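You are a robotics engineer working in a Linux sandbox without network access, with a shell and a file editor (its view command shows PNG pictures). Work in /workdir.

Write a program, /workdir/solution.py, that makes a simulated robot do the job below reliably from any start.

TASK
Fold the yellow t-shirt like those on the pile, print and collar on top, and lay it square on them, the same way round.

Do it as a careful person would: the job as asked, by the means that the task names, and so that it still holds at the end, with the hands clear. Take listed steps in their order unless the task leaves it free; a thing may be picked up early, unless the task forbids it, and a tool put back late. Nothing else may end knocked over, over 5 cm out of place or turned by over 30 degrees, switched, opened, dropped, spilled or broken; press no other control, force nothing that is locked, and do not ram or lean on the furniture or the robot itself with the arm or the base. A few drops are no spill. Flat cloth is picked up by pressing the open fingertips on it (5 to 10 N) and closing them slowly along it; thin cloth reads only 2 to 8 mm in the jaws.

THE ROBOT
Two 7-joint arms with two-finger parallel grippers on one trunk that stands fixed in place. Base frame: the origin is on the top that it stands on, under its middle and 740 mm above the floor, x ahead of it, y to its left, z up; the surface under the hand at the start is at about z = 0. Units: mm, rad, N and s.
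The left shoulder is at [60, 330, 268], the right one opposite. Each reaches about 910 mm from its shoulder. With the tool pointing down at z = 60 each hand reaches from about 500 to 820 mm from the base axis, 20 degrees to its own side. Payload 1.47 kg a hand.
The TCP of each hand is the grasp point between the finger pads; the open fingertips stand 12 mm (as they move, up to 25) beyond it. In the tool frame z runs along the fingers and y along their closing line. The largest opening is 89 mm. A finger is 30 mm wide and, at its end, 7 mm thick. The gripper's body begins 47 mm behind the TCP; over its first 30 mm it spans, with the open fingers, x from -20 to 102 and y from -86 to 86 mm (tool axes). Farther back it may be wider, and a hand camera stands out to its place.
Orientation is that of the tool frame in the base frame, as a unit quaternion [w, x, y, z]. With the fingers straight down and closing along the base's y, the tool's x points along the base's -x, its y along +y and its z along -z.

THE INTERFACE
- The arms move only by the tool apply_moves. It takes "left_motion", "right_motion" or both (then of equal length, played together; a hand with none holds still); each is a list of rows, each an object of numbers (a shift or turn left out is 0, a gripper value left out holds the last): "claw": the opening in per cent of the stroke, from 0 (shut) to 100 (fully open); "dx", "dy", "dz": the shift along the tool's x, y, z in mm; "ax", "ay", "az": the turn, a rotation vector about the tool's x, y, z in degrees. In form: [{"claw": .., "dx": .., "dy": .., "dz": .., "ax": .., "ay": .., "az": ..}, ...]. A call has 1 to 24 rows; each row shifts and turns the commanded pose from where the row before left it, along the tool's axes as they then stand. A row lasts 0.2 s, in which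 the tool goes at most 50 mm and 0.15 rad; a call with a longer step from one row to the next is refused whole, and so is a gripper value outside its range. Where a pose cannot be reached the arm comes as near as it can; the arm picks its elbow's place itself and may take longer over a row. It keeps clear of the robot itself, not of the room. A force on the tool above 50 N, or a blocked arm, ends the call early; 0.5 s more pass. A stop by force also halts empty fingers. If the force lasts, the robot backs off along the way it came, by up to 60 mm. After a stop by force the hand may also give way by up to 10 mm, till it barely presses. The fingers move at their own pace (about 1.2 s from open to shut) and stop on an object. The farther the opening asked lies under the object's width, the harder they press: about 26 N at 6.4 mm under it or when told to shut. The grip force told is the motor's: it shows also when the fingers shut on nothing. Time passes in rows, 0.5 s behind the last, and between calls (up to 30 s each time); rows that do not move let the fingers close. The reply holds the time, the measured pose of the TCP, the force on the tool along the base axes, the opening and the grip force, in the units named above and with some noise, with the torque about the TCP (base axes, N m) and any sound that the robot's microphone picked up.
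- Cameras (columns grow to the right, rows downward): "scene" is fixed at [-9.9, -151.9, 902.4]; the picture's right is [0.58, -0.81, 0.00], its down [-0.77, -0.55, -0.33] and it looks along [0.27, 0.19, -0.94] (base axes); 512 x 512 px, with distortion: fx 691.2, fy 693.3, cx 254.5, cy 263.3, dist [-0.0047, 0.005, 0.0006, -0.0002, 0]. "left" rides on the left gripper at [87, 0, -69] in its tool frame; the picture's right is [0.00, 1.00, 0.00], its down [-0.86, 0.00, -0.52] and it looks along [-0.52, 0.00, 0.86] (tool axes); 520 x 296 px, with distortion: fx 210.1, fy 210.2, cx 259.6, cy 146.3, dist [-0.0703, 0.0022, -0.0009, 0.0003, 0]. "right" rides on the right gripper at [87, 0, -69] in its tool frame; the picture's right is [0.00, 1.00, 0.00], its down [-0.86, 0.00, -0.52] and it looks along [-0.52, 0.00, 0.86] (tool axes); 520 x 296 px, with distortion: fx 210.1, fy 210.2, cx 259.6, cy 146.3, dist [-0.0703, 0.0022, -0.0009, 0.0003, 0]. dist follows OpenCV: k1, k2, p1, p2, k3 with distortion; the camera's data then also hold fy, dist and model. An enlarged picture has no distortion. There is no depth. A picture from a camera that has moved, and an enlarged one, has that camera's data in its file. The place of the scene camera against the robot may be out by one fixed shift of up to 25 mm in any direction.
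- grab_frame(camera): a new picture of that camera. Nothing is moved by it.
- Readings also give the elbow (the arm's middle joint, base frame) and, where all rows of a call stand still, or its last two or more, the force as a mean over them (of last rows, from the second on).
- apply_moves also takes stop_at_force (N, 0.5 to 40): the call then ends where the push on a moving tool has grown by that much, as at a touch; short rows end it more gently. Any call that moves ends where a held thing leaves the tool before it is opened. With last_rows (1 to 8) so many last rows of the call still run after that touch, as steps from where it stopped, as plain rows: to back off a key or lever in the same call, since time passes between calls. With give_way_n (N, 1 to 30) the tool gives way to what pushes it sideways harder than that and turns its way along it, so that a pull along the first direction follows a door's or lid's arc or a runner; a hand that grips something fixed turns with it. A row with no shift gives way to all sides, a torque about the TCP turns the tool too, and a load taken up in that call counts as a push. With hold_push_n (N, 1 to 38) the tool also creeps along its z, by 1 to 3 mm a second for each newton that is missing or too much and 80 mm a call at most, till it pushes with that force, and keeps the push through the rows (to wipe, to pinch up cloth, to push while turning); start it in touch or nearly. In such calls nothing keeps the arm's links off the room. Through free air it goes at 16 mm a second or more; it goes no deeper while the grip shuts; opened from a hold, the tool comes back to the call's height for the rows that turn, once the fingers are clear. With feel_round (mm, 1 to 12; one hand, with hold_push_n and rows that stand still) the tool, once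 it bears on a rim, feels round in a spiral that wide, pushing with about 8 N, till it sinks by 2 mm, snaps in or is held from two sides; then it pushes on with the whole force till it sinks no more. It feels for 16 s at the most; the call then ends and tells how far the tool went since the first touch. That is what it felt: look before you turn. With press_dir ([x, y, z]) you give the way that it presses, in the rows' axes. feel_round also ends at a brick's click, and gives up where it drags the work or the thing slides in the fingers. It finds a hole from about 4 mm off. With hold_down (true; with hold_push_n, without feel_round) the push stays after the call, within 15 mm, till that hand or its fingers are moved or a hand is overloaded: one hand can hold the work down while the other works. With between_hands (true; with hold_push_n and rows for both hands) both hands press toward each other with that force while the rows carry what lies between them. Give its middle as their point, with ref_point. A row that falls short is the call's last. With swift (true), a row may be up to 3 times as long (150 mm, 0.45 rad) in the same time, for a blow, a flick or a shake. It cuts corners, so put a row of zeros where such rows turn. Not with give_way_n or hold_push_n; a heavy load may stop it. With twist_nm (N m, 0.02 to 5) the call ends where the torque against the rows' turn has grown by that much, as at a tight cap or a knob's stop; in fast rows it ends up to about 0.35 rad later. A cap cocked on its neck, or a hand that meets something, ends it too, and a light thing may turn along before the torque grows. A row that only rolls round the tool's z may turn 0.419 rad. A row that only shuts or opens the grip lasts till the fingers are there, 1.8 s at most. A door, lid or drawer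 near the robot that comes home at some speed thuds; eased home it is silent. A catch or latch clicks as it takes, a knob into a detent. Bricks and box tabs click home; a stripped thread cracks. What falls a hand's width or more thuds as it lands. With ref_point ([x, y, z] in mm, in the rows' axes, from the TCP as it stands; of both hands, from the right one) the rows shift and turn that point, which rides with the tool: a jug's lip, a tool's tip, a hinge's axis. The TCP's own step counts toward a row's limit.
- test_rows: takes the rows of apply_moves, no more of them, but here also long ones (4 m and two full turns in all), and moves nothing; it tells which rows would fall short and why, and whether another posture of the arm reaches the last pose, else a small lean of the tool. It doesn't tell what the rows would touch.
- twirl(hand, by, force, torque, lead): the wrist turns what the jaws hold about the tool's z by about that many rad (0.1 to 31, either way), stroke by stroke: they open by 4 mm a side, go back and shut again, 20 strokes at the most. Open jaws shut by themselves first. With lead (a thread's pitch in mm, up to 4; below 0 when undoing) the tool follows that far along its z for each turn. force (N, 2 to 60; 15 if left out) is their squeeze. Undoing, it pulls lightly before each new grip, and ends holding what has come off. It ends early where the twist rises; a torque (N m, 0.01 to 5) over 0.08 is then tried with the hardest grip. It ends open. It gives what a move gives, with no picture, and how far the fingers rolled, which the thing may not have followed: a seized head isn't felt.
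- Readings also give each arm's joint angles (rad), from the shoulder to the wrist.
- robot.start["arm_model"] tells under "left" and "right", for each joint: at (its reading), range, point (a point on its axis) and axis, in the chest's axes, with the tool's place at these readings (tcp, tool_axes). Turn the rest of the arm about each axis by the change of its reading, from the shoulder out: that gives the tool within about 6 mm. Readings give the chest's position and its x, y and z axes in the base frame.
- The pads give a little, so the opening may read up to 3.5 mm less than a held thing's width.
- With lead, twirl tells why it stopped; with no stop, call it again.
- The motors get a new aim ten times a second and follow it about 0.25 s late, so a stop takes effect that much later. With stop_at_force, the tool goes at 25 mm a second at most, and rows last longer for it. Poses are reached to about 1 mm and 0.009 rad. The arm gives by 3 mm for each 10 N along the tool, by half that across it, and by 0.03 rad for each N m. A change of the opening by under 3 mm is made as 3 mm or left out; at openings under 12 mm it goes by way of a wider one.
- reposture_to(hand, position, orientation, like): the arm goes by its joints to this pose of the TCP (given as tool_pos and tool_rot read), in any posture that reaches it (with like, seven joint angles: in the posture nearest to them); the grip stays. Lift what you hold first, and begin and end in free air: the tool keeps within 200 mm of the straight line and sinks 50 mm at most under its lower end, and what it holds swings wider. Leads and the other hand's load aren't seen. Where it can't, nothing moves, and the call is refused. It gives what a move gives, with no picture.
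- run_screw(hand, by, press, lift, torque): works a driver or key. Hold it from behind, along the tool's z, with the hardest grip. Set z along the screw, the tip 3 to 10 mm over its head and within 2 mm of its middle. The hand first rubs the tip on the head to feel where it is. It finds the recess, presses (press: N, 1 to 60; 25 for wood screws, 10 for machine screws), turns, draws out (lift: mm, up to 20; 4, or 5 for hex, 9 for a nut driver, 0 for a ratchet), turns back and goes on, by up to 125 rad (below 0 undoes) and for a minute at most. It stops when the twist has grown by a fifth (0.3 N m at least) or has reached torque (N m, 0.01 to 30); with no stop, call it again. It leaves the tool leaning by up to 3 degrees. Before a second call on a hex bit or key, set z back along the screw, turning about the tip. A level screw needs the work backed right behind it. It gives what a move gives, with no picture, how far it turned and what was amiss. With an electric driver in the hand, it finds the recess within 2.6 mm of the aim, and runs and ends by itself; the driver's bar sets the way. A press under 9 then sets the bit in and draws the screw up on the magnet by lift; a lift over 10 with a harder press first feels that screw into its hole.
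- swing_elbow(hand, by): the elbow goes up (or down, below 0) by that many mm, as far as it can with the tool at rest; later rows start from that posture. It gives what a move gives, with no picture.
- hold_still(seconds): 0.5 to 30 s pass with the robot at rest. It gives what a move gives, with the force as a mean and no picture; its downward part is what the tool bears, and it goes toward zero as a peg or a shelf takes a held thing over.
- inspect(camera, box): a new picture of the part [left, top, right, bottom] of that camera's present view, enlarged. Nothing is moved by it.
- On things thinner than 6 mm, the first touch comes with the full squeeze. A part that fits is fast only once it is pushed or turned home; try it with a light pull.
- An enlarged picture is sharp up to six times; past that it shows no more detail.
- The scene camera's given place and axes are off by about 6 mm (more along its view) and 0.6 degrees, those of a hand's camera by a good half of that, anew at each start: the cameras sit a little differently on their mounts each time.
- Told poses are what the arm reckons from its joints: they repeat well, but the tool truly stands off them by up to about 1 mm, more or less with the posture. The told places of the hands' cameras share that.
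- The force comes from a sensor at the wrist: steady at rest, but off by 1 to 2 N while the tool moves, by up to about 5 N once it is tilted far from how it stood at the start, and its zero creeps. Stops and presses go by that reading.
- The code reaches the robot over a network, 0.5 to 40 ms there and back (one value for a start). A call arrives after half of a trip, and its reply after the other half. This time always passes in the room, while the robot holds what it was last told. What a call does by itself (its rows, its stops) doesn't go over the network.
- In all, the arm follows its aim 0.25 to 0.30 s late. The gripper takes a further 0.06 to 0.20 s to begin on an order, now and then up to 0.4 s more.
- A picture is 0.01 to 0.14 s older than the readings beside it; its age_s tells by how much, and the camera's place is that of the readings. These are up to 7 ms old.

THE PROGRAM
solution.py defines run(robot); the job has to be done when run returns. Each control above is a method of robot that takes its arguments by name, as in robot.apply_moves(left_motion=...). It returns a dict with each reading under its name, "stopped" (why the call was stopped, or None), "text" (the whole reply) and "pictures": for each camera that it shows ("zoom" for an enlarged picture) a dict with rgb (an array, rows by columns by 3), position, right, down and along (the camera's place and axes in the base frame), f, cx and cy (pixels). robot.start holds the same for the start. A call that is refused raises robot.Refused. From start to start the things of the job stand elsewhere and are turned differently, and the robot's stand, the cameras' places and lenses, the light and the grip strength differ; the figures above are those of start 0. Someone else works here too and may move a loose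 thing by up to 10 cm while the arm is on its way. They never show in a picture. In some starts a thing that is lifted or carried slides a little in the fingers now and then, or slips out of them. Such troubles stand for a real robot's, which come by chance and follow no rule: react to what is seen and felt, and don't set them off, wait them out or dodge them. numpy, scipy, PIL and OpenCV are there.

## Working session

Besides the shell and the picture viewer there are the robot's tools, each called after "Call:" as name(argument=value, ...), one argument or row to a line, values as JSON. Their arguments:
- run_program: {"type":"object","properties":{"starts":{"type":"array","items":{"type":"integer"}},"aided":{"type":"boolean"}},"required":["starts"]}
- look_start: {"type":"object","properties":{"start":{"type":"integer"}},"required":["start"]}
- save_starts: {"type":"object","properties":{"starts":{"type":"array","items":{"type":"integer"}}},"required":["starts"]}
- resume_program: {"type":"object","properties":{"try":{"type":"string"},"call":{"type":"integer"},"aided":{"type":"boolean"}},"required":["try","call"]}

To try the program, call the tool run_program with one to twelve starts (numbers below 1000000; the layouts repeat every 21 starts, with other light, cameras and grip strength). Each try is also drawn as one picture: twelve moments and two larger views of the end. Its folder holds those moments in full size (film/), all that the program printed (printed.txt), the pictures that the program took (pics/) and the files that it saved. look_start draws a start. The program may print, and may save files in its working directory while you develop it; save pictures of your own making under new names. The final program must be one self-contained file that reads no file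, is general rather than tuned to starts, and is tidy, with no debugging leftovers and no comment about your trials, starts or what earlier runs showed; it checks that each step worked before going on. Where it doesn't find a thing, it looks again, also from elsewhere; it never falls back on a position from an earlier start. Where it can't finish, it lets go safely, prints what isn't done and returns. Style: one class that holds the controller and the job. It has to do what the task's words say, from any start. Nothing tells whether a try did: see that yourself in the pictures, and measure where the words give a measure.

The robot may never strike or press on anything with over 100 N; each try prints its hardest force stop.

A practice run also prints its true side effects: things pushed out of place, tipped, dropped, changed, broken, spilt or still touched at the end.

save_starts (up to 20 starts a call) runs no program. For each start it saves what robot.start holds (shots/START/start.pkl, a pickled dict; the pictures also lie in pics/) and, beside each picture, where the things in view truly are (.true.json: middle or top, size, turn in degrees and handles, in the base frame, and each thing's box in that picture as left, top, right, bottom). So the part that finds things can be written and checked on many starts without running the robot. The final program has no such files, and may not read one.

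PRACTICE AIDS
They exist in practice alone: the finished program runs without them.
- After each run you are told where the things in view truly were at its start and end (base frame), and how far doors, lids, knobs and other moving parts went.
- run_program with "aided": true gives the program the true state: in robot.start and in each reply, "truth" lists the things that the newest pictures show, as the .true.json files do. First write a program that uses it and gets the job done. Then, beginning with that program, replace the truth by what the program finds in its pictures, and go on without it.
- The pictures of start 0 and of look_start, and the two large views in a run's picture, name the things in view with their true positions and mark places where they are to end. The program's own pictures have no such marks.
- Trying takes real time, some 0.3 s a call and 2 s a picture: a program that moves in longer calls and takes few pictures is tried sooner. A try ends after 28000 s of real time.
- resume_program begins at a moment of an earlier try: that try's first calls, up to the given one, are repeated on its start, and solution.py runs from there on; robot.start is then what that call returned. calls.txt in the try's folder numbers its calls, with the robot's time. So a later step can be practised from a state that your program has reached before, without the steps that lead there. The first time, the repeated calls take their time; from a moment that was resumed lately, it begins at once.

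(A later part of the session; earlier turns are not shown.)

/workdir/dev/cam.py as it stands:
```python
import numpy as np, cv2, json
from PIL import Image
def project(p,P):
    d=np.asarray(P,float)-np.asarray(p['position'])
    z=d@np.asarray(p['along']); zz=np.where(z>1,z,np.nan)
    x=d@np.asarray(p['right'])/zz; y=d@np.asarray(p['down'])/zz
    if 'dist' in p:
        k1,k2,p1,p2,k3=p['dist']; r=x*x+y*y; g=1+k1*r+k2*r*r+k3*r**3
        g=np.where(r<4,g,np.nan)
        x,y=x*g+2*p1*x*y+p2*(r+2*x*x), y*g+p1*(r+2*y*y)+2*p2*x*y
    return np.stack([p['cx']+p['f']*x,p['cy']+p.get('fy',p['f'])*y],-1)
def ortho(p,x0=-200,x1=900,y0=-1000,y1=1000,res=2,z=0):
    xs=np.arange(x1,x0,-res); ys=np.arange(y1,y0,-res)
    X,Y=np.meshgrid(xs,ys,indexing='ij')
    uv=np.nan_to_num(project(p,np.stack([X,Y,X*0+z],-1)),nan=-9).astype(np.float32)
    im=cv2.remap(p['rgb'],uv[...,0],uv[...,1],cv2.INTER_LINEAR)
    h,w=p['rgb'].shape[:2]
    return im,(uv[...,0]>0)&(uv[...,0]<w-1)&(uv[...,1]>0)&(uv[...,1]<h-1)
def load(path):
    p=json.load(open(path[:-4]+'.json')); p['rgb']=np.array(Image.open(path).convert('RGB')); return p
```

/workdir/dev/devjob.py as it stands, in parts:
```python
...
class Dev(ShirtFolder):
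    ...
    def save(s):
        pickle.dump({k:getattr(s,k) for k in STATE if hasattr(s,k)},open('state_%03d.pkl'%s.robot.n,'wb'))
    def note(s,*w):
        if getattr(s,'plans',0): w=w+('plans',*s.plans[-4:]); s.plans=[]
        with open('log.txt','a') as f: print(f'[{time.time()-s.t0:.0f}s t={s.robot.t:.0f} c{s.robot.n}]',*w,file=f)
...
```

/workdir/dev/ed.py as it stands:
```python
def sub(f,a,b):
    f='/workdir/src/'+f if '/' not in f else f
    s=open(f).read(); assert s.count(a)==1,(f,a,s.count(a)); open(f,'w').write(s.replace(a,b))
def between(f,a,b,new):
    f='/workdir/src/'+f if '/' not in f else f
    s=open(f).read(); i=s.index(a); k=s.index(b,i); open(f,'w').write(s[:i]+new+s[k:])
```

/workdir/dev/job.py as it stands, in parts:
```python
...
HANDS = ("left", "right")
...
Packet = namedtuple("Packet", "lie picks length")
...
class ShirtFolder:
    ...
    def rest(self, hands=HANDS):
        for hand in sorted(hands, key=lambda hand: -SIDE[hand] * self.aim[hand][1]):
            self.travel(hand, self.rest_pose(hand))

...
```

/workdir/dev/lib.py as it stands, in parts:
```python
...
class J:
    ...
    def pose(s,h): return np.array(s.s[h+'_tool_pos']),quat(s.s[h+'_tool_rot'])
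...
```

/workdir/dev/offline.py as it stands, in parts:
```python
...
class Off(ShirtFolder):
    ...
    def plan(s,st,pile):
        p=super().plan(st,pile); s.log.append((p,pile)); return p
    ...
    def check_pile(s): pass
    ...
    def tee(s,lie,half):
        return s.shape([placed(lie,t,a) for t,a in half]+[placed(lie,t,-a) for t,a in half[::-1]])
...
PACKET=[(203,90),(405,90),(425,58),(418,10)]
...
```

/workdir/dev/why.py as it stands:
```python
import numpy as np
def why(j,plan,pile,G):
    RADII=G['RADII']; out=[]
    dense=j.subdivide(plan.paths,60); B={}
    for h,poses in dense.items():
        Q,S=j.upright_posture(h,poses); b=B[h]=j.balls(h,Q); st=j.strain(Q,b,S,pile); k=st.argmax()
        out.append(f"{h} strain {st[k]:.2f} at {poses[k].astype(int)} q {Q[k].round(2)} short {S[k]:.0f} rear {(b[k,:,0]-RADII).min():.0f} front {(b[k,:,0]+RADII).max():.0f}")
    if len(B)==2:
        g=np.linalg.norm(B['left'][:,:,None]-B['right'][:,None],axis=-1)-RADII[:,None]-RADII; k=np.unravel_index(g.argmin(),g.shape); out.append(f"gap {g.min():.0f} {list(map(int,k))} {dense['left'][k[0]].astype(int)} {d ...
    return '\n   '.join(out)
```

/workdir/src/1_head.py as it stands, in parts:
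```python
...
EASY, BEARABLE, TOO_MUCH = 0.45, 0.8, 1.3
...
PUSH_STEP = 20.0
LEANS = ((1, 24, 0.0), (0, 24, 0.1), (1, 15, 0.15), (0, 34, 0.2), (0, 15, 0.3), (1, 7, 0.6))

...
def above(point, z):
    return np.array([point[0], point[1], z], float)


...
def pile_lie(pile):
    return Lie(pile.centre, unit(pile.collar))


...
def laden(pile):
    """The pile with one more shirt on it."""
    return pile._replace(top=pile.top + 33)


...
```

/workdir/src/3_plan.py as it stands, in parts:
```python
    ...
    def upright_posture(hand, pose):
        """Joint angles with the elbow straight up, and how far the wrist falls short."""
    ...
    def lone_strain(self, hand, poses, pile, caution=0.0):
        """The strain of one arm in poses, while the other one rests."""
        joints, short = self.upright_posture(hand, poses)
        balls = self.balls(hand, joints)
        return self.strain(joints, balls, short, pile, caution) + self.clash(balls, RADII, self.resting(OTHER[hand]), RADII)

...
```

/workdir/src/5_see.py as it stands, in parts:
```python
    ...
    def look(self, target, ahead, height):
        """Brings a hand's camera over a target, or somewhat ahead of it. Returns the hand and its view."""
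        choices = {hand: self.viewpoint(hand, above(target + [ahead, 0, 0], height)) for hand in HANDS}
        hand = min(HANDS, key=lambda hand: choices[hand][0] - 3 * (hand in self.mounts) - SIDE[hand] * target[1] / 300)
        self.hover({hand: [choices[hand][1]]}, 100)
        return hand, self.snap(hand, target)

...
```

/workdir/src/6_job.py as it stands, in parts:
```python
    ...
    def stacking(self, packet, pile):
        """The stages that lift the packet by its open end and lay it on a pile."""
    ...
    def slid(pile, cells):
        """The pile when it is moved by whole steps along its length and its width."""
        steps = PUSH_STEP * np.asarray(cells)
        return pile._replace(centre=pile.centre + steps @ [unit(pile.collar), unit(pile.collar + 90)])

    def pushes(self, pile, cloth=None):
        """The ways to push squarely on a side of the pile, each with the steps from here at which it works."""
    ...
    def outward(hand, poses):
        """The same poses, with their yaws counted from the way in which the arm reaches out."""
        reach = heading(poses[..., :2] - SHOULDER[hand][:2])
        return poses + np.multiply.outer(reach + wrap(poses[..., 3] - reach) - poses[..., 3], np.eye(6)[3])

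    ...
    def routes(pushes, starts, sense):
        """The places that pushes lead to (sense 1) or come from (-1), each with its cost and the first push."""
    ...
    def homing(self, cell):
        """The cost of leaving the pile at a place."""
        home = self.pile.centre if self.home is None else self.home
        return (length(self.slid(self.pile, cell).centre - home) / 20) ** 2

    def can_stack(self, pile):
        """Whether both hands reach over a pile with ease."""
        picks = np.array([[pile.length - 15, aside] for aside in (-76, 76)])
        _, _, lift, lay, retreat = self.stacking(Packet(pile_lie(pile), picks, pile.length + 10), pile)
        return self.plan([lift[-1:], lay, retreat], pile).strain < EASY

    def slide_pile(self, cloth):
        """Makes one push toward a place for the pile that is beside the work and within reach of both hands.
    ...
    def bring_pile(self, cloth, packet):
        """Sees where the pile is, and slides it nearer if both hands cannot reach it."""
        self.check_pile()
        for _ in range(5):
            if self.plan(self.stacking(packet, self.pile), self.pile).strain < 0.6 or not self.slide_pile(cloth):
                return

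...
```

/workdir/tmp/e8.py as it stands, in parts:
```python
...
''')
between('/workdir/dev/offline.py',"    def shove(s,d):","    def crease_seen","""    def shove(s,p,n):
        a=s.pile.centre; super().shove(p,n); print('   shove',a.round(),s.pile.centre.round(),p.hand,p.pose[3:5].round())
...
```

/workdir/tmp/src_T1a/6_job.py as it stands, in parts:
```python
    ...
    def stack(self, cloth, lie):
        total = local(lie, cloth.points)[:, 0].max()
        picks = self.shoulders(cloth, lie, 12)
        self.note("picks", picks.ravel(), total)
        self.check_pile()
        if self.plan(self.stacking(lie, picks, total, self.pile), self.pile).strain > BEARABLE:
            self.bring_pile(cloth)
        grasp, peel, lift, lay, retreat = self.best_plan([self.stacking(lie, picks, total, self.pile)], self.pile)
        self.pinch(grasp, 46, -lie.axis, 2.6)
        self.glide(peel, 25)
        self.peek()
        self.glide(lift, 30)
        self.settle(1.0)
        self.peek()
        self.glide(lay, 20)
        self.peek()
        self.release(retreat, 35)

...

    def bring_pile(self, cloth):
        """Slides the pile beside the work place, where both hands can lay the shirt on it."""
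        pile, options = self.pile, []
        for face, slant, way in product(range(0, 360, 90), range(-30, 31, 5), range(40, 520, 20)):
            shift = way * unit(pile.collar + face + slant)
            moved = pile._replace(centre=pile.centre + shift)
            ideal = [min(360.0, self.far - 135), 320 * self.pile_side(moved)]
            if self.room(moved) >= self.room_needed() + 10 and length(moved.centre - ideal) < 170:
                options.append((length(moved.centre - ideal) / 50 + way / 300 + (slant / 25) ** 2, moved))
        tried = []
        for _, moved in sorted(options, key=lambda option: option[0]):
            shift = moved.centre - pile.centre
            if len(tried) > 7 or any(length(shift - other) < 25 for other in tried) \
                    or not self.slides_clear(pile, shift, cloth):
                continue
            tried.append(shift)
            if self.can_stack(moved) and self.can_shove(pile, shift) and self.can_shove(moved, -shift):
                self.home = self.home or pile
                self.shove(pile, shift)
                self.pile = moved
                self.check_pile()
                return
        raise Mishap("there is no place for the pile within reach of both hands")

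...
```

```bash
cd /workdir; sed -n 320,620p src/6_job.py; cat dev/slides.py; cat dev/devjob.py
```

```text
        alongs = self.top_edge(lie, cloth, asides) - 9 - self.deeper()
        starts = [placed(lie, *pick) for pick in zip(alongs, asides)]
        ways = 2 * alongs - alongs.mean() - 24
        self.note("halve", alongs, asides)
        choices = [self.turning(dict(zip(HANDS, starts[::order])), dict(zip(HANDS, ways[::order])),
                                -lie.axis, heading(lie.axis), 24) for order in (1, -1)]
        grasp, turn, retreat = self.best_plan(choices, self.pile)
        self.pinch(grasp, 36)
        self.glide(turn, 28)
        self.release(retreat, 35)
        self.spot = placed(lie, SHIRT_LENGTH / 4, 0)

    def packet_in(self, cloth, lie):
        """The halved shirt, with its middle line from the fold toward the collar; checks its shape."""
        for _ in range(2):
            start, end = np.percentile(local(lie, cloth.points)[:, 0], [0.5, 99.9])
            if abs(end - start - self.pile.length) > 40:
                raise Mishap("the halved shirt has the wrong length")
            lie = Lie(placed(lie, start, 0), lie.axis)
            rows = np.arange(20, end - start - 40, 10)
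            sides = np.array([self.edges(lie, cloth, row - 5, row + 5) for row in rows])
            slope, middle = np.polyfit(rows - rows.mean(), sides.mean(1), 1)
            asides = middle + np.arange(-65, 66, 10)
            tilt, fold = np.polyfit(asides - middle, -self.top_edge(Lie(lie.origin, -lie.axis), cloth, -asides), 1)
            axis = unit(heading(lie.axis) + np.degrees(slope - tilt) / 2)
            lie = Lie(placed(lie, rows.mean(), middle) - (rows.mean() - fold) * axis, axis)
        size = np.array([end - start, np.percentile(np.diff(sides), 80)]) - [self.pile.length, self.pile.width]
        mark = local(lie, cloth.printed).mean(0) if len(cloth.printed) * CELL ** 2 > 3000 else None
        self.note("packet", size, "crooked", np.degrees(slope + tilt), "print", mark, "neck", self.neck(cloth, lie))
        if mark is None or abs(mark[1]) > 20 or not ((size > [-16, -16]) & (size < [28, 26])).all():
            raise Mishap("the halved shirt is not neat")
        total = local(lie, cloth.points)[:, 0].max()
        asides = self.edges(lie, cloth, total - 65, total - 40) + [15, -15]
        along = self.top_edge(lie, cloth, asides).min() - 12 - self.deeper()
        self.note("picks", along, asides, total)
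        return Packet(lie, np.array([[along, aside] for aside in asides]), total)

    def stacking(self, packet, pile):
        """The stages that lift the packet by its open end and lay it on a pile."""
        lie, picks, total = packet
        last = 90 + wrap(pile.collar, 180)
        order = 1 if abs(wrap(last - pile.collar - 90)) < 90 else -1
        line = 90 + wrap(heading(order * across(lie.axis)) - 90)
        line = line if abs(line - last) < 180 else line - 360 * np.sign(line - last)
        spots = {hand: (placed(lie, *pick), line + 90) for hand, pick in zip(HANDS, picks[::-order])}
        along, aside = np.mean(picks, axis=0)
        centre, span = placed(lie, along, aside), np.ptp(picks[:, 1]) + 2
        target = Lie(placed(pile_lie(pile), 10 - total / 2, aside), unit(pile.collar))
        hang = along - 19
        lift = [self.pair(centre - 40 * lie.axis, 90, line, span, firm=0.2)]
        lift += self.wheel((centre - 90 * lie.axis, placed(target, -15, 0)), pile.top + hang + 60, (line, last), span)
        lay = [self.pair(placed(target, share * hang, 0), pile.top + rise * hang + 26, last, span,
                         firm=max(0.2, share / 2), lean=-lean * target.axis, bias=2)
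               for share, rise, lean in ((-0.08, 0.88, 0), (0.3, 0.68, 0.1), (0.7, 0.36, 0.3), (1, 0, 0.5))]
        return [self.approach(spots), lift[:1], lift[1:], lay, self.leaving(lay[-1], 48 * target.axis, 0)]

    def stack(self, packet):
        """Takes the packet through all its layers beside the collar, and lays it on the pile."""
        grasp, peel, lift, lay, retreat = self.best_plan([self.stacking(packet, self.pile)], self.pile)
        self.pinch(grasp, 46, -packet.lie.axis, 2.6)
        self.glide(peel, 25)
        self.stacked = True
        self.glide(lift, 30)
        self.settle(1.0)
        self.glide(lay, 20)
        self.release(retreat, 35)

    def lies_square(self):
        """Whether the shirt lies on the pile with its print in place and nothing sticking out."""
        pile, lie = self.pile, pile_lie(self.pile)
        view = self.look(above(pile.centre, pile.top), 0, 470.0)[1]
        mark = self.print_centre(view, pile.top + 28, pile.centre)
        if mark is None:
            return False
        mask = self.blobs(self.solid(*self.colours(view, pile.top + 20)[:2]), 0)[0]
        points = local(lie, self.cells[mask])
        beyond = np.array([-points.min(0), points.max(0)]) - [pile.length / 2, pile.width / 2]
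        off = local(lie, mark) - pile.mark
        self.note("square", beyond.ravel(), "print off", off)
        return (beyond < [22, 18]).all() and (abs(off) < [28, 16]).all()

    def take_away(self, places, z, courses):
        """Pinches the shirt at the first of some places that gives a hold, and sets it down elsewhere."""
        for place in places:
            hands = sorted(HANDS, key=lambda hand: length(SHOULDER[hand][:2] - (place + courses[0][0][0]) / 2))
            choices = [[self.approach({hand: (place, jaws)}, z)] for hand in hands for jaws in (90, 0)]
            with suppress(Mishap):
                self.pinch(self.best_plan(choices, None)[0], 50)
                self.set_down(courses)
                break
        self.recover()
        self.stacked = False

    # ------------------------------------------------------------ sliding the pile

    @staticmethod
    def slid(pile, cells):
        """The pile when it is moved by whole steps along its length and its width."""
        steps = PUSH_STEP * np.asarray(cells)
        return pile._replace(centre=pile.centre + steps @ [unit(pile.collar), unit(pile.collar + 90)])

    def pushes(self, pile, cloth=None):
        """The ways to push squarely on a side of the pile, each with the steps from here at which it works."""
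        cells = np.array(list(product(range(-26, 27), repeat=2)))
        x, y = self.slid(pile, cells).centre.T
        moved = self.slid(pile, cells[:, None])
        gaps = (pile_distance(moved, COLUMNS[:, :2]) - COLUMNS[:, 2]).min(-1)
        free = (gaps >= min(gaps[len(cells) // 2] - 1, 10)) & (x > 170) & (x <= max(self.far - 115, pile.centre[0]))
        free &= (y > self.ends[0] + 150) & (y < self.ends[1] - 150)
        if cloth:
            gaps = pile_distance(moved, cloth.outline[::4]).min(-1)
            free &= gaps >= min(gaps[len(cells) // 2] - 1, 25)
        cells, ways = cells[free], []
        for hand, face, (back, lean, cost) in product(HANDS, range(4), LEANS):
            step, yaw = unit(90 * face).round().astype(int), pile.collar + 90 * face
            touch = pile.centre - ((pile.length, pile.width)[face % 2] / 2 + 9) * unit(yaw)
            pose = np.array([*touch, 15 * np.sin(np.radians(lean)) - 7, yaw + 180 * back, lean * (2 * back - 1), 0])
            strain = 0.0
            for start in (cells - step, cells):
                poses = self.outward(hand, pose + np.pad(self.slid(pile, start).centre - pile.centre, ((0, 0), (0, 4))))
                strain = np.maximum(strain, self.lone_strain(hand, poses, self.slid(pile, cells[:, None])))
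            ways.append(Push(hand, pose, step, cost, set(map(tuple, cells[strain < EASY].tolist()))))
        return ways

    @staticmethod
    def outward(hand, poses):
        """The same poses, with their yaws counted from the way in which the arm reaches out."""
        reach = heading(poses[..., :2] - SHOULDER[hand][:2])
        return poses + np.multiply.outer(reach + wrap(poses[..., 3] - reach) - poses[..., 3], np.eye(6)[3])

    @staticmethod
    def routes(pushes, starts, sense):
        """The places that pushes lead to (sense 1) or come from (-1), each with its cost and the first push."""
        found, queue = {}, sorted((cost, cell, ()) for cell, cost in starts.items())
        while queue:
            cost, cell, first = heappop(queue)
            if cell in found:
                continue
            found[cell] = cost, first
            for index, push in enumerate(pushes):
                (along, aside), count, there = (sense * push.step).tolist(), 0, cell
                while there in push.works:
                    if there not in found:
                        heappush(queue, (cost + 1 + push.cost + count / 25, there, first or (index, count)))
                    there, count = (there[0] + along, there[1] + aside), count + 1
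        return found

    def shove(self, push, count):
        """Pushes the pile by its lowest shirt with both open fingers, and sees where it went."""
        forward = np.r_[(self.slid(self.pile, push.step).centre - self.pile.centre) / PUSH_STEP, 0, 0, 0, 0]
        hand, touch = push.hand, self.outward(push.hand, push.pose)
        self.home = self.pile.centre if self.home is None else self.home
        self.hover({hand: [touch - 25 * forward + 120 * UP]}, 100)
        self.glide({hand: [touch - 22 * forward]}, 30)
        with suppress(Mishap):
            self.glide({hand: [touch + count * PUSH_STEP * forward]}, 18, stop_at_force=25)
        end = self.aim[hand]
        for _ in range(2):
            with suppress(Mishap):
                self.glide({hand: [end - 18 * forward, end - 25 * forward + 130 * UP]}, 30)
                break
        self.pile = self.pile._replace(centre=self.pile.centre + (end - touch)[:2])
        self.check_pile()

    def homing(self, cell):
        """The cost of leaving the pile at a place."""
        home = self.pile.centre if self.home is None else self.home
        return (length(self.slid(self.pile, cell).centre - home) / 20) ** 2

    def can_stack(self, pile):
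        """Whether both hands reach over a pile with ease."""
        picks = np.array([[pile.length - 15, aside] for aside in (-76, 76)])
        _, _, lift, lay, retreat = self.stacking(Packet(pile_lie(pile), picks, pile.length + 10), pile)
        return self.plan([lift[-1:], lay, retreat], pile).strain < EASY

    def slide_pile(self, cloth):
        """Makes one push toward a place for the pile that is beside the work and within reach of both hands.

        Returns False if there is no such place from which it can also be pushed back.
        """
        pushes = self.pushes(self.pile, cloth)
        there = self.routes(pushes, {(0, 0): 0.0}, 1)
        homes = {cell: self.homing(cell) for cell in product(range(-26, 27), repeat=2) if self.homing(cell) < 3}
        back = self.routes(self.pushes(laden(self.pile)), homes, -1)
        options, tried = [], []
        for cell in there.keys() & back.keys() - {(0, 0)}:
            moved = self.slid(self.pile, cell)
            off = length(moved.centre - [min(360.0, self.far - 135), 350 * self.pile_side(moved)])
            if self.room(moved) >= self.room_needed() + 10 and off < 200:
                options.append((there[cell][0] + back[cell][0] + off / 100, cell))
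        for _, cell in sorted(options):
            if all(length(np.subtract(cell, other)) > 1.5 for other in tried):
                tried.append(cell)
                if self.can_stack(self.slid(self.pile, cell)):
                    index, count = there[cell][1]
                    self.shove(pushes[index], count)
                    return True
        return False

    def make_room(self):
        """Slides the pile off the work place if it stands there. Returns the cloth as it then lies."""
        for _ in range(7):
            cloth = self.see_shirt()
            if self.room(self.pile) >= self.room_needed() - 10:
                return cloth
            if not self.slide_pile(cloth):
                aside = np.sign(self.pile.centre[1] - self.spot[1])
                goal = np.array([self.middle_line(), self.pile.centre[1] + 330 * aside])
                self.take_away([self.spot], 0.0, [[(goal, 520), (goal, 70)]])
        raise Mishap("there is no room to fold")

    def bring_pile(self, cloth, packet):
        """Sees where the pile is, and slides it nearer if both hands cannot reach it."""
        self.check_pile()
        for _ in range(5):
            if self.plan(self.stacking(packet, self.pile), self.pile).strain < 0.6 or not self.slide_pile(cloth):
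                return

    def return_pile(self):
        """Slides the pile back to where it stood."""
        for _ in range(6):
            if self.home is None or self.homing((0, 0)) < 1:
                return
            pushes = self.pushes(self.pile)
            there = self.routes(pushes, {(0, 0): 0.0}, 1)
            first = there[min(there, key=lambda cell: there[cell][0] + self.homing(cell))][1]
            if not first:
                break
            self.shove(pushes[first[0]], first[1])
        if length(self.home - self.pile.centre) > 42:
            raise Mishap("the pile is not back in its place")

    # --------------------------------------------------------------------- the job

    def fold(self):
        """Folds the shirt from however it lies. Returns the cloth and the packet."""
        _, lie = self.fold_sides(*self.flatten())
        for _ in range(4):
            with suppress(Miss):
                self.halve(self.see_closely(placed(lie, SHIRT_LENGTH - 40, 0)), lie)
                break
        cloth = self.see_closely(placed(lie, SHIRT_LENGTH / 5, 0))
        return cloth, self.packet_in(cloth, Lie(lie.origin, -lie.axis))

    def fold_and_stack(self):
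        """One go at the whole job. Raises Mishap unless the shirt ends square on the pile."""
        if self.stacked:
            places = [placed(pile_lie(self.pile), along, 0) for along in (40, -50, 0)]
            self.take_away(places, self.pile.top + 12, self.trails())
        cloth, packet = self.fold()
        self.bring_pile(cloth, packet)
        for _ in range(3):
            with suppress(Miss):
                self.stack(packet)
                break
            packet = self.packet_in(self.see_closely(placed(packet.lie, 0.6 * packet.length, 0)), packet.lie)
        if not (self.stacked and self.lies_square()):
            raise Mishap("the shirt does not lie square on the pile")
        self.pile = laden(self.pile)

    def run(self):
        undone = []
        for _ in range(ROUNDS):
            try:
                if self.pile is None:
                    self.find_pile()
                self.fold_and_stack()
                undone = []
                break
            except Mishap as mishap:
                undone = [mishap]
                self.note("MISHAP", mishap)
                with suppress(Mishap):
                    self.recover()
        for step in (self.return_pile, self.rest):
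            try:
                step()
            except Mishap as mishap:
                undone.append(mishap)
        print("Not done: " + "; ".join(map(str, undone)) if undone else "The shirt lies folded on the pile.")


def run(robot):
    ShirtFolder(robot).run()
import sys; sys.path.insert(0,'/workdir/dev')
from offline import *
for k in map(int,sys.argv[1:]):
    t=time.time(); j=Off(k); s=j.pile_side(); print('==',k,j.pile.centre,j.pile.collar)
    hy={1:200,8:180}.get(k,j.pile.centre[1]-s*330); j.heap=j.shape([A(280,hy)+110*unit(a) for a in range(0,360,30)]); j.spot=A(280,hy); j.see_shirt=lambda:j.heap
    def ta(pl,z,g): g=g[0][0][0]; j.heap=j.shape([g+110*unit(a) for a in range(0,360,30)]); j.spot=g; print('   aside',g)
    j.take_away=ta; attempt(j.make_room); s=j.pile_side(); w=j.work_centre(); lie=Lie(w-A(0,s*212),A(0,s)); j.note=lambda *a:0
    l3=Lie(placed(lie,400,0),-lie.axis); c=j.tee(l3,PACKET); pk=j.packet_in(c._replace(printed=np.tile(placed(l3,270,0),(1000,1))),l3); j.bring_pile(c,pk); j.log=[]; attempt(j.stack,pk); print('  ',j.report('stack',9))
    j.pile=laden(j.pile); attempt(j.return_pile); print('   %.0fs'%(time.time()-t),flush=True)
import sys,time,pickle,glob,os,traceback
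sys.path.insert(0,'/workdir/dev')
from job import *
np.set_printoptions(precision=1,suppress=True,linewidth=200)
class Proxy:
    def __init__(s,robot,n=0): s._r=robot; s.n=n; s.Refused=robot.Refused; s.start=robot.start; s.truth=robot.start.get('truth'); s.t=0
    def __getattr__(s,name):
        f=getattr(s._r,name)
        def g(**k):
            s.n+=1; r=f(**k)
            if r.get('truth') and r.get('pictures'): s.truth=r['truth']
            s.t=r.get('t',s.t)
            return r
        return g
STATE=('far','ends','pile','home','spot','aim','holding','extra','stacked','mounts','misses')
class Dev(ShirtFolder):
    def __init__(s,robot,resume=None):
        s.t0=time.time(); s.extra={}
        super().__init__(Proxy(robot,resume[1] if resume else 0))
        if resume:
            f=glob.glob('/workdir/runs/%s*/state_%03d.pkl'%resume)[0]
            for k,v in pickle.load(open(f,'rb')).items(): setattr(s,k,v)
    def save(s):
        pickle.dump({k:getattr(s,k) for k in STATE if hasattr(s,k)},open('state_%03d.pkl'%s.robot.n,'wb'))
    def note(s,*w):
        if getattr(s,'plans',0): w=w+('plans',*s.plans[-4:]); s.plans=[]
        with open('log.txt','a') as f: print(f'[{time.time()-s.t0:.0f}s t={s.robot.t:.0f} c{s.robot.n}]',*w,file=f)
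    def command(s,name,**k):
        super().command(name,**k)
        q=s.now
        extra=[l for l in q['text'].split('\n') if not l.startswith(('left_','right_','chest','t:')) and 'joints allow' not in l and 'as much as was asked' not in l]
        with open('moves.txt','a') as f:
            print(f'[{time.time()-s.t0:.0f}s t={s.robot.t:.0f} c{s.robot.n}]',name,{a:(len(b) if 'motion' in a else b) for a,b in k.items() if a not in('position','orientation','like')},*[f"{h[0]}:{np.round(s.measured(h)).astype(int).tolist()} F{q[h+'_wrist_force']} T{q[h+'_wrist_torque']} o{q[h+'_opening']} q3={q[h+'_joint angles'][2]:.1f} e{np.round(q[h+'_elbow']).astype(int).tolist()}" for h in HANDS],q['stopped'] or '',extra or '',file=f)
    def shirt_truth(s):
        return next((t for t in s.robot.truth or [] if t['name']=='yellow t-shirt'),None)
    def snap(s,hand,*a):
        p=super().snap(hand,*a); t=s.shirt_truth()
        n=len(glob.glob('pics/*.png'))
        pickle.dump(dict(picture=p[-1],view=p,truth=s.robot.truth,far=s.far,ends=s.ends,pile=s.pile),open('snap_%03d.pkl'%s.robot.n,'wb'))
        if t: s.note('  true',np.round(t['own_corners'])[:,:3].astype(int).tolist(),'neck',t['neck'],t['lies_open'])
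        return p
    def plan(s,*a):
        p=super().plan(*a); s.plans=getattr(s,'plans',[])+[f'{p.cost:.0f}/{p.strain:.2f}']; return p
def traced(name,save=False):
    def f(s,*a,**k):
        if save: s.save()
        s.note('>',name,*[np.round(x) if isinstance(x,np.ndarray) else x for x in a if not isinstance(x,(Cloth,dict,Push,Packet))],*[x[:3] for x in a if isinstance(x,Push)])
        r=getattr(ShirtFolder,name)(s,*a,**k)
        if name in('find_pile','check_pile'): s.note('  pile',s.pile,round(s.far),np.round(s.ends))
        if name=='see_shirt': s.note('  area',len(r.points)*4,'print',len(r.printed)*4)
        if name=='stretch': s.note('  span',length((s.aim['left']-s.aim['right'])[:2]).round(),s.now['stopped'])
        if name=='pinch': s.note('  grip',[s.now[h+'_opening'] for h in a[0]])
        return r
    setattr(Dev,name,f)
for n in 'find_pile check_pile see_shirt return_pile'.split(): traced(n,True)
for n in 'halve tuck trail spread stretch lay_out fold_side stack shove bring_pile pinch take_away set_down'.split(): traced(n)
```

```bash
cd /workdir; cat dev/offline.py | head -80; cat dev/build.sh; cat dev/ed.py
```

```text
import sys,time; sys.path.insert(0,'/workdir/dev')
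import job
from job import *
from cam import load
np.set_printoptions(precision=2,suppress=True,linewidth=170)
A=lambda *a:np.array(a,float)
LAY={0:(680,-900,600,265,-425,-96),1:(675,-620,880,204,-80,-104),2:(565,-510,990,221,534,91),3:(565,-715,780,318,348,111),4:(565,-790,685,351,310,89),5:(560,-800,700,326,253,120),6:(565,-480,1010,218,549,61),7:(565,-700,800,326,321,91),8:(665,-585,890,259,-148,-62),9:(565,-405,1100,290,692,75),10:(580,-900,590,277,111,79),11:(560,-700,800,364,349,76),12:(670,-790,700,287,-416,-79),13:(515,-450,1050,213,640,83),14:(530,-650,850,296,491,98),15:(462,-595,895,290,512,81),16:(565,-600,900,268,455,80),17:(565,-600,900,277,402,97),18:(565,-650,850,328,388,73),19:(462,-795,700,274,281,82),20:(562,-900,600,263,88,105)}
class Off(ShirtFolder):
    def __init__(s,k=4):
        s.cells = ORIGIN + CELL * np.moveaxis(np.indices(GRID), 0, -1)
        f,a,b,x,y,t=LAY[k]; s.far=f; s.ends=(a,b); s.pile=Pile(A(x,y),wrap(t+90),213,180,53); s.home=None; s.stacked=False; s.misses=0; s.mounts={}; s.holding=set(); s.aim={h:s.rest_pose(h) for h in HANDS}; s.log=[]
    def plan(s,st,pile):
        p=super().plan(st,pile); s.log.append((p,pile)); return p
    def pinch(s,*a): pass
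    def peek(s): pass
    def settle(s,t): pass
    def hover(s,*a): pass
    def glide(s,p,*a,**k):
        for h in p: s.aim[h]=np.array(p[h][-1])
    def release(s,*a): pass
    def command(s,*a,**k): pass
    def stretch(s,m): pass
    def check_pile(s): pass
    def shove(s,p,n):
        a=s.pile.centre; super().shove(p,n); print('   shove',a.round(),s.pile.centre.round(),p.hand,p.pose[3:5].round())
    def crease_seen(s,*a): pass
    def report(s,tag,verbose=.45):
        from why import why
        out=f"{tag}:"+','.join(f"{p.cost:.0f}/{p.strain:.2f}" for p,_ in s.log[-4:])
        if s.log and min(p.strain for p,_ in s.log)>verbose:
            p,pile=min(s.log,key=lambda a:a[0].strain); p=p._replace(paths={h:np.vstack([q[h] for q in p.paths]) for h in p.paths[0]})
            out+='\n   '+why(s,p,pile,vars(job))+'\n  '
        s.log=[]; return out
    def shape(s,poly):
        m=np.zeros(GRID,np.uint8); cv2.fillPoly(m,[((np.array(poly)-ORIGIN)/CELL)[:,::-1].astype(np.int32)],1)
        c=cv2.findContours(m,cv2.RETR_EXTERNAL,cv2.CHAIN_APPROX_NONE)[0][0]
        return Cloth(s.cells[m>0],ORIGIN+CELL*c[:,0,::-1],[])
    def tee(s,lie,half):
        return s.shape([placed(lie,t,a) for t,a in half]+[placed(lie,t,-a) for t,a in half[::-1]])
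FLAT=[(0,159),(240,159),(250,190),(350,190),(385,135),(425,58),(418,10)]
STRIP=[(0,90),(405,90),(425,58),(418,10)]
PACKET=[(203,90),(405,90),(425,58),(418,10)]
SLEEVED=[(0,159),(240,159),(300,240),(320,230)]
def attempt(f,*a):
    try: return f(*a)
    except Mishap as m: print('MISHAP',m)
if __name__=='__main__':
  for k in map(int,sys.argv[1:]):
    t=time.time(); j=Off(k); o=[f'== {k}']; s=j.pile_side()
    hy={1:200,8:180}.get(k,j.pile.centre[1]-s*330); heap=j.shape([A(300,hy)+110*unit(a) for a in range(0,360,30)])
    j.heap=heap; j.spot=A(300,hy); j.see_shirt=lambda:j.heap
    def ta(pl,z,g): g=g[0][0][0]; j.heap=j.shape([g+110*unit(a) for a in range(0,360,30)]); j.spot=g; o.append(f'aside {g}')
    j.take_away=ta
    if j.room(j.pile)<j.room_needed(): attempt(j.make_room); o.append(j.report(f'bring {j.pile.centre.round()}'))
    s=j.pile_side(); w=j.work_centre(); o.append(f'work {w}')
    attempt(j.trail,heap,A(200,hy+40)); o.append(j.report('trail'))
    y=j.wide_centre(285); x=min(390,j.far-130); long=j.shape([(x,y-260),(x+60,y),(x,y+250),(x-60,y)])
    for e in j.far_ends(long): attempt(j.trail,long,e); o.append(j.report('trail'))
    attempt(j.spread,long,j.far_ends(long),1,False); o.append(j.report('spread'))
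    end=min(j.far-35,515); y=j.wide_centre(245); c=j.tee(Lie(A(min(j.far-70,515),y),A(-1,0)),SLEEVED)
    for q in (1,-1): attempt(j.spread,c,[A(max(end-290,200),y+q*120),A(end,y-q*240)],-1,False); o.append(j.report('spread2'))
    for up in (True,False): attempt(j.lay_out,c,j.find_hem(c),up); o.append(j.report('lay'))
    for d in (s,):
        lie=Lie(w-A(0,d*212),A(0,d)); c=j.tee(lie,FLAT); hem=j.find_hem(c); l2=j.spread_lie(c,hem)
        attempt(j.lay_out,c,hem,False); o.append(j.report('\n relay'));attempt(j.spread,c,j.sleeve_tips(c,hem),-1,True); o.append(j.report('respread'))
        for q in (1,-1): attempt(j.fold_side,j.flap(c,l2,q),l2,q); o.append(j.report('fold'))
        j.see_shirt=lambda:j.tee(lie,PACKET); attempt(j.halve,j.tee(lie,STRIP),lie); o.append(j.report('halve'))
        l3=Lie(placed(lie,400,0),-lie.axis); pk=j.packet_in(j.tee(l3,PACKET)._replace(printed=np.tile(placed(l3,270,0),(1000,1))),l3); j.bring_pile(j.tee(l3,PACKET),pk); attempt(j.stack,pk); o.append(j.report(f'stack {j.pile.centre.round()}'))
        j.pile=laden(j.pile)
        if j.home is not None: attempt(j.return_pile); j.log=[]
    print(' '.join(o),f'{time.time()-t:.0f}s',flush=True)
cd /workdir; cat src/1_head.py src/2_init.py src/3_plan.py src/4_move.py src/5_see.py src/6_job.py > dev/job.py
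def sub(f,a,b):
    f='/workdir/src/'+f if '/' not in f else f
    s=open(f).read(); assert s.count(a)==1,(f,a,s.count(a)); open(f,'w').write(s.replace(a,b))
def between(f,a,b,new):
    f='/workdir/src/'+f if '/' not in f else f
    s=open(f).read(); i=s.index(a); k=s.index(b,i); open(f,'w').write(s[:i]+new+s[k:])
```

```bash
cd /workdir; cat > tmp/l9.py <<'E'
import sys; sys.path.insert(0,'/workdir/dev')
from offline import *
for k in range(21):
    j=Off(k); pile=j.pile
    picks = np.array([[pile.length - 15, aside] for aside in (-76, 76)])
    _, _, lift, lay, retreat = j.stacking(Packet(pile_lie(pile), picks, pile.length + 10), pile)
    p=j.plan([lift[-1:], lay, retreat], pile)
    print(k,pile.centre,pile.collar,'%.0f %.2f'%(p.cost,p.strain),{h:p.paths[1][h][-1][3:].round().tolist() for h in HANDS})
j=Off(9); pushes=j.pushes(j.pile); there=j.routes(pushes,{(0,0):0.},1)
print(len(there),[ (p.hand,p.step,p.pose[3:5].round()) for p in pushes if (0,0) in p.works])
homes = {cell: j.homing(cell) for cell in product(range(-26, 27), repeat=2) if j.homing(cell) < 3}
bp=j.pushes(laden(j.pile)); back=j.routes(bp,homes,-1); print(len(back),homes,[ (p.hand,p.step,p.pose[3:5].round(),[c for c in homes if c in p.works]) for p in bp if any(c in p.works for c in homes)])
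c=np.array([j.slid(j.pile,c).centre for c in there]); print(c.min(0),c.max(0))
E
python3 tmp/l9.py
```

```text
0 [ 265. -425.] -6.0 11 0.07 {'left': [-96.0, -24.0, -12.0], 'right': [-96.0, 0.0, -24.0]}
1 [204. -80.] -14.0 2 0.01 {'left': [76.0, 0.0, 24.0], 'right': [-104.0, 0.0, -24.0]}
2 [221. 534.] -179.0 58 0.97 {'left': [91.0, 0.0, -24.0], 'right': [61.0, -12.0, 36.0]}
3 [318. 348.] -159.0 16 0.03 {'left': [111.0, 24.0, 12.0], 'right': [111.0, 0.0, -24.0]}
4 [351. 310.] 179.0 11 0.11 {'left': [89.0, 24.0, 0.0], 'right': [89.0, 0.0, -12.0]}
5 [326. 253.] -150.0 16 0.16 {'left': [-60.0, 36.0, 36.0], 'right': [-60.0, 12.0, 12.0]}
6 [218. 549.] 151.0 546 14.37 {'left': [61.0, 0.0, -24.0], 'right': [91.0, -60.0, 36.0]}
7 [326. 321.] -179.0 11 0.03 {'left': [91.0, 36.0, -12.0], 'right': [91.0, 0.0, -12.0]}
8 [ 259. -148.] 28.0 6 0.00 {'left': [-62.0, 0.0, -24.0], 'right': [-62.0, 12.0, -24.0]}
9 [290. 692.] 165.0 9250 194.94 {'left': [75.0, 0.0, -24.0], 'right': [120.0, -48.0, -36.0]}
10 [277. 111.] 169.0 20 0.06 {'left': [79.0, -24.0, 0.0], 'right': [-101.0, 12.0, -24.0]}
11 [364. 349.] 166.0 7 0.03 {'left': [76.0, 12.0, -12.0], 'right': [76.0, 0.0, -12.0]}
12 [ 287. -416.] 11.0 7 0.05 {'left': [-79.0, -12.0, -24.0], 'right': [-79.0, 0.0, -24.0]}
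13 [213. 640.] 173.0 7401 648.77 {'left': [83.0, 0.0, -24.0], 'right': [158.0, -60.0, -36.0]}
14 [296. 491.] -172.0 16 0.07 {'left': [98.0, 12.0, -24.0], 'right': [98.0, -12.0, 0.0]}
15 [290. 512.] 171.0 20 0.08 {'left': [81.0, 0.0, -24.0], 'right': [81.0, -24.0, 12.0]}
16 [268. 455.] 170.0 20 0.06 {'left': [80.0, 12.0, -24.0], 'right': [80.0, -12.0, 24.0]}
17 [277. 402.] -173.0 16 0.12 {'left': [97.0, 36.0, -36.0], 'right': [-83.0, 12.0, 0.0]}
18 [328. 388.] 163.0 10 0.06 {'left': [73.0, 12.0, -24.0], 'right': [73.0, 0.0, 0.0]}
19 [274. 281.] 172.0 16 0.18 {'left': [82.0, 48.0, -24.0], 'right': [82.0, -12.0, -12.0]}
20 [263.  88.] -165.0 10 0.04 {'left': [-75.0, 12.0, 24.0], 'right': [-60.0, 12.0, 0.0]}
521 [('left', array([1, 0]), array([345.,  24.])), ('left', array([1, 0]), array([165., -24.])), ('left', array([1, 0]), array([345.,  15.])), ('left', array([1, 0]), array([165., -34.])), ('left', array([1, 0]), array([165., -15.])), ('left', array([1, 0]), array([345.,   7.])), ('left', array([0, 1]), array([435.,  24.])), ('left', array([0, 1]), array([435.,  15.])), ('left', array([0, 1]), array([255., -15.])), ('left', array([0, 1]), array([435.,   7.])), ('left', array([-1,  0]), array([525.,  24.])), ('left', array([-1,  0]), array([345., -24.])), ('left', array([-1,  0]), array([525.,  15.])), ('left', array([-1,  0]), array([345., -34.])), ('left', array([-1,  0]), array([345., -15.])), ('left', array([-1,  0]), array([525.,   7.]))]
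90 {(-1, -1): np.float64(2.0000000000000027), (-1, 0): np.float64(1.0), (-1, 1): np.float64(2.0000000000000027), (0, -1): np.float64(0.9999999999999958), (0, 0): np.float64(0.0), (0, 1): np.float64(0.9999999999999958), (1, -1): np.float64(2.0000000000000027), (1, 0): np.float64(1.0), (1, 1): np.float64(2.0000000000000027)} [('left', array([1, 0]), array([345.,  24.]), [(-1, -1), (-1, 0), (-1, 1), (0, -1), (0, 0), (0, 1), (1, -1), (1, 0), (1, 1)]), ('left', array([1, 0]), array([165., -24.]), [(-1, -1), (-1, 0), (-1, 1), (0, -1), (0, 0), (0, 1), (1, -1), (1, 0), (1, 1)]), ('left', array([1, 0]), array([345.,  15.]), [(-1, -1), (-1, 0), (-1, 1), (0, -1), (0, 0), (0, 1), (1, -1), (1, 0), (1, 1)]), ('left', array([1, 0]), array([165., -34.]), [(-1, -1), (-1, 0), (-1, 1), (0, -1), (0, 0), (0, 1), (1, -1), (1, 0), (1, 1)]), ('left', array([1, 0]), array([165., -15.]), [(-1, -1), (-1, 0), (-1, 1), (0, -1), (0, 0), (0, 1), (1, -1), (1, 0), (1, 1)]), ('left', array([0, 1]), array([435.,  24.]), [(-1, -1), (-1, 0), (-1, 1), (0, -1), (0, 0), (0, 1), (1, -1), (1, 0), (1, 1)]), ('left', array([0, 1]), array([255., -24.]), [(-1, -1), (-1, 0), (-1, 1)]), ('left', array([0, 1]), array([435.,  15.]), [(-1, -1), (-1, 0), (-1, 1), (0, -1), (0, 0), (0, 1), (1, -1), (1, 0), (1, 1)]), ('left', array([0, 1]), array([255., -34.]), [(-1, 0), (-1, 1)]), ('left', array([-1,  0]), array([525.,  24.]), [(-1, -1), (-1, 0), (-1, 1), (0, -1), (0, 0), (0, 1), (1, -1), (1, 0), (1, 1)]), ('left', array([-1,  0]), array([345., -24.]), [(-1, -1), (-1, 0), (-1, 1), (0, -1), (0, 0), (0, 1), (1, -1), (1, 0), (1, 1)]), ('left', array([-1,  0]), array([525.,  15.]), [(-1, -1), (-1, 0), (-1, 1), (0, -1), (0, 0), (0, 1), (1, -1), (1, 0), (1, 1)]), ('left', array([-1,  0]), array([345., -34.]), [(-1, -1), (-1, 0),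 (-1, 1), (0, -1), (0, 0), (0, 1), (1, -1), (1, 0), (1, 1)]), ('left', array([-1,  0]), array([345., -15.]), [(-1, -1), (-1, 0), (-1, 1), (0, -1), (0, 0), (0, 1), (1, -1), (1, 0), (1, 1)])]
[170.3  112.07] [449.72 949.7 ]
```

```bash
cd /workdir; cat > tmp/l9.py <<'E'
import sys; sys.path.insert(0,'/workdir/dev')
from offline import *
j=Off(int(sys.argv[1])); 
bp=j.pushes(laden(j.pile))
for step in ((0,-1),):
  for hand in HANDS:
    print(hand,step)
    for a in range(-10,8):
        row=''
        for b in range(-3,20):
            w=[i%6 for i,p in enumerate(bp) if p.hand==hand and tuple(p.step)==step and (a,b) in p.works]
            row+=str(w[0]) if w else '.'
        print('%3d'%a,row,j.slid(j.pile,(a,-3)).centre.round(),j.slid(j.pile,(a,19)).centre.round())
from why import why
for p in bp:
    if p.hand=='left' and tuple(p.step)==(0,-1):
        for cell in ((0,0),(0,5),(-5,5)):
            pile=j.slid(laden(j.pile),cell); pose=j.outward('left',p.pose+np.r_[pile.centre-j.pile.centre,0,0,0,0])
            print(p.pose[3:5],cell,j.lone_strain('left',pose[None],pile),j.lone_strain('left',pose[None],None),j.upright_posture('left',pose)[0])
E
python3 tmp/l9.py 9
```

```text
left (0, -1)
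-10 ..........0000000000000 [499. 698.] [385. 273.]
 -9 ........333000000000000 [479. 703.] [366. 278.]
 -8 ........333000000000000 [460. 709.] [346. 284.]
 -7 ........333000000000000 [441. 714.] [327. 289.]
 -6 ........333300000000000 [421. 719.] [308. 294.]
 -5 ........333300000000000 [402. 724.] [288. 299.]
 -4 ........333333333000000 [383. 729.] [269. 304.]
 -3 ........3........333000 [363. 734.] [250. 309.]
 -2 ....................... [344. 740.] [230. 315.]
 -1 ....................... [325. 745.] [211. 320.]
  0 ....................... [306. 750.] [192. 325.]
  1 ....................... [286. 755.] [172. 330.]
  2 ....................... [267. 760.] [153. 335.]
  3 ....................... [248. 765.] [134. 340.]
  4 ....................... [228. 771.] [114. 346.]
  5 ....................... [209. 776.] [ 95. 351.]
  6 ....................... [190. 781.] [ 76. 356.]
  7 ....................... [170. 786.] [ 56. 361.]
right (0, -1)
-10 ..........3000000222222 [499. 698.] [385. 273.]
 -9 .........33000000222222 [479. 703.] [366. 278.]
 -8 .........33000000222222 [460. 709.] [346. 284.]
 -7 .........31000000222222 [441. 714.] [327. 289.]
 -6 .........31100000444222 [421. 719.] [308. 294.]
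 -5 .........31111114444... [402. 724.] [288. 299.]
 -4 ........331111114444... [383. 729.] [269. 304.]
 -3 ........331111114444... [363. 734.] [250. 309.]
 -2 ........331111114...... [344. 740.] [230. 315.]
 -1 ........33111111....... [325. 745.] [211. 320.]
  0 ....................... [306. 750.] [192. 325.]
  1 ....................... [286. 755.] [172. 330.]
  2 ....................... [267. 760.] [153. 335.]
  3 ....................... [248. 765.] [134. 340.]
  4 ....................... [228. 771.] [114. 346.]
  5 ....................... [209. 776.] [ 95. 351.]
  6 ....................... [190. 781.] [ 76. 356.]
  7 ....................... [170. 786.] [ 56. 361.]
[615.  24.] (0, 0) [174.43] [174.43] [ 1.06 -0.01  0.    2.88  2.51  0.17  0.39]
[615.  24.] (0, 5) [14.1] [14.1] [ 0.87 -0.28  0.    3.1   1.9   0.18  0.84]
[615.  24.] (-5, 5) [3.15] [3.15] [ 0.44 -0.07  0.    2.88  1.42  0.32  0.91]
[435. -24.] (0, 0) [174.46] [174.11] [ 1.06 -0.01  0.    2.88  2.51  0.17 -2.75]
[435. -24.] (0, 5) [14.3] [14.1] [ 0.87 -0.28  0.    3.1   1.9   0.18 -2.31]
[435. -24.] (-5, 5) [3.26] [3.15] [ 0.44 -0.07  0.    2.88  1.42  0.32 -2.24]
[615.  15.] (0, 0) [338.12] [338.12] [ 0.86 -0.01  0.    2.94  1.77  0.12  0.94]
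[615.  15.] (0, 5) [115.22] [115.22] [ 0.79 -0.3   0.    3.19  1.4   0.13  1.24]
[615.  15.] (-5, 5) [7.22] [7.22] [ 0.5  -0.07  0.    2.9   0.99  0.23  1.37]
[435. -34.] (0, 0) [3.97] [3.97] [ 0.9  -0.02  0.    2.83  2.33  0.31 -2.7 ]
[435. -34.] (0, 5) [1.02] [1.02] [ 0.64 -0.31  0.    3.13  1.98  0.39 -2.59]
[435. -34.] (-5, 5) [0.38] [0.38] [ 0.27 -0.06  0.    2.88  1.6   0.5  -2.55]
[435. -15.] (0, 0) [338.11] [338.11] [ 0.86 -0.01  0.    2.94  1.77  0.12 -2.21]
[435. -15.] (0, 5) [116.52] [115.22] [ 0.79 -0.3   0.    3.19  1.4   0.13 -1.9 ]
[435. -15.] (-5, 5) [7.79] [7.22] [ 0.5  -0.07  0.    2.9   0.99  0.23 -1.77]
[615.   7.] (0, 0) [1.28] [0.58] [0.93 0.01 0.   2.83 0.24 0.2  2.53]
[615.   7.] (0, 5) [5.06] [4.66] [ 0.76 -0.27  0.    3.12  0.34  0.2   2.26]
[615.   7.] (-5, 5) [1.09] [0.42] [ 0.49 -0.05  0.    2.88  0.38  0.25  1.96]
```

```bash
cd /workdir; cat > tmp/e.py <<'E'
import sys; sys.path.insert(0,'/workdir/dev')
from ed import *
sub('1_head.py','(0, 34, 0.2), (0, 15, 0.3)','(0, 34, 0.2), (0, 46, 0.3), (0, 15, 0.3)')
between('6_job.py','    def can_stack(self, pile):','    def slide_pile','''    def can_stack(self, pile, limit=EASY):
        """Whether both hands reach over a pile with ease."""
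        picks = np.array([[pile.length - 15, aside] for aside in (-76, 76)])
        _, _, lift, lay, retreat = self.stacking(Packet(pile_lie(pile), picks, pile.length + 10), pile)
        plan = self.plan([lift[-1:], lay, retreat], pile)
        return plan.strain < limit and plan.cost < 65 * limit

''')
between('6_job.py','    def bring_pile','    def return_pile','''    def bring_pile(self, cloth):
        """Sees where the pile is, and slides it nearer if both hands cannot reach it."""
        self.check_pile()
        for _ in range(5):
            if self.can_stack(self.pile, 0.6) or not self.slide_pile(cloth):
                return

''')
sub('6_job.py','self.bring_pile(cloth, packet)','self.bring_pile(cloth)')
sub('/workdir/dev/slides.py','j.bring_pile(c,pk)','j.bring_pile(c)')
sub('/workdir/dev/offline.py','j.bring_pile(j.tee(l3,PACKET),pk)','j.bring_pile(j.tee(l3,PACKET))')
E
python3 tmp/e.py; bash dev/build.sh; sed -i 's/i%6/i%7/' tmp/l9.py; python3 tmp/l9.py 9 | head -19; (python3 dev/slides.py 9 6 2 > tmp/o1.txt & python3 dev/slides.py 13 15 14 > tmp/o2.txt; wait; cat tmp/o1.txt tmp/o2.txt)
```

```text
left (0, -1)
-10 ..........0000000000000 [499. 698.] [385. 273.]
 -9 ......44333000000000000 [479. 703.] [366. 278.]
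 -8 ..444444333000000000000 [460. 709.] [346. 284.]
 -7 44444444333000000000000 [441. 714.] [327. 289.]
 -6 44444444333300000000000 [421. 719.] [308. 294.]
 -5 44444444333300000000000 [402. 724.] [288. 299.]
 -4 ..444444333333333000000 [383. 729.] [269. 304.]
 -3 ...44444344444444333000 [363. 734.] [250. 309.]
 -2 .....44.........4...... [344. 740.] [230. 315.]
 -1 ....................... [325. 745.] [211. 320.]
  0 ....................... [306. 750.] [192. 325.]
  1 ....................... [286. 755.] [172. 330.]
  2 ....................... [267. 760.] [153. 335.]
  3 ....................... [248. 765.] [134. 340.]
  4 ....................... [228. 771.] [114. 346.]
  5 ....................... [209. 776.] [ 95. 351.]
  6 ....................... [190. 781.] [ 76. 356.]
  7 ....................... [170. 786.] [ 56. 361.]
== 9 [290. 692.] 165.0
   shove [290. 692.] [367. 671.] left [525.  24.]
   shove [367. 671.] [295. 401.] left [435.  24.]
   stack:26/0.16
   shove [295. 401.] [367. 671.] left [435. -46.]
   shove [367. 671.] [290. 692.] left [345.  24.]
   12s
== 6 [218. 549.] 151.0
   shove [218. 549.] [375. 462.] left [511.  24.]
   stack:28/0.65
   shove [375. 462.] [218. 549.] left [331.  24.]
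   6s
== 2 [221. 534.] -179.0
   shove [221. 534.] [301. 535.] left [  1. -34.]
   stack:33/0.13
   shove [301. 535.] [221. 534.] left [ 1. 24.]
   6s
== 13 [213. 640.] 173.0
   shove [213. 640.] [352. 623.] left [533.  24.]
   shove [352. 623.] [320. 365.] left [443.  24.]
   stack:18/0.03
   shove [320. 365.] [352. 623.] left [443. -46.]
   shove [352. 623.] [213. 640.] left [353.  24.]
   10s
== 15 [290. 512.] 171.0
   stack:30/0.12
   2s
== 14 [296. 491.] -172.0
   stack:22/0.09
   1s
```

```bash
cd /workdir; cat > solution.py <<'E'
import sys; sys.path.insert(0,'/workdir/dev')
from devjob import *
class Late(Exception): pass
class Timed(Dev):
    def see_shirt(s):
        if time.time()-s.t0>2700: raise Late()
        return super().see_shirt()
def run(robot):
    import job; job.ROUNDS=1; job.SPREAD_MOVES=10
    j=Timed(robot)
    try: j.run()
    except Exception: j.note(traceback.format_exc())
    j.note('END'); j.save()
    if j.pile:
        try: j.look(above(j.pile.centre,60),0,470.); j.rest()
        except Exception: j.note(traceback.format_exc())
E
cp solution.py tmp/batch_solution.py; rm -rf tmp/src_042; cp -r src tmp/src_042
```

```text
(no output)
```

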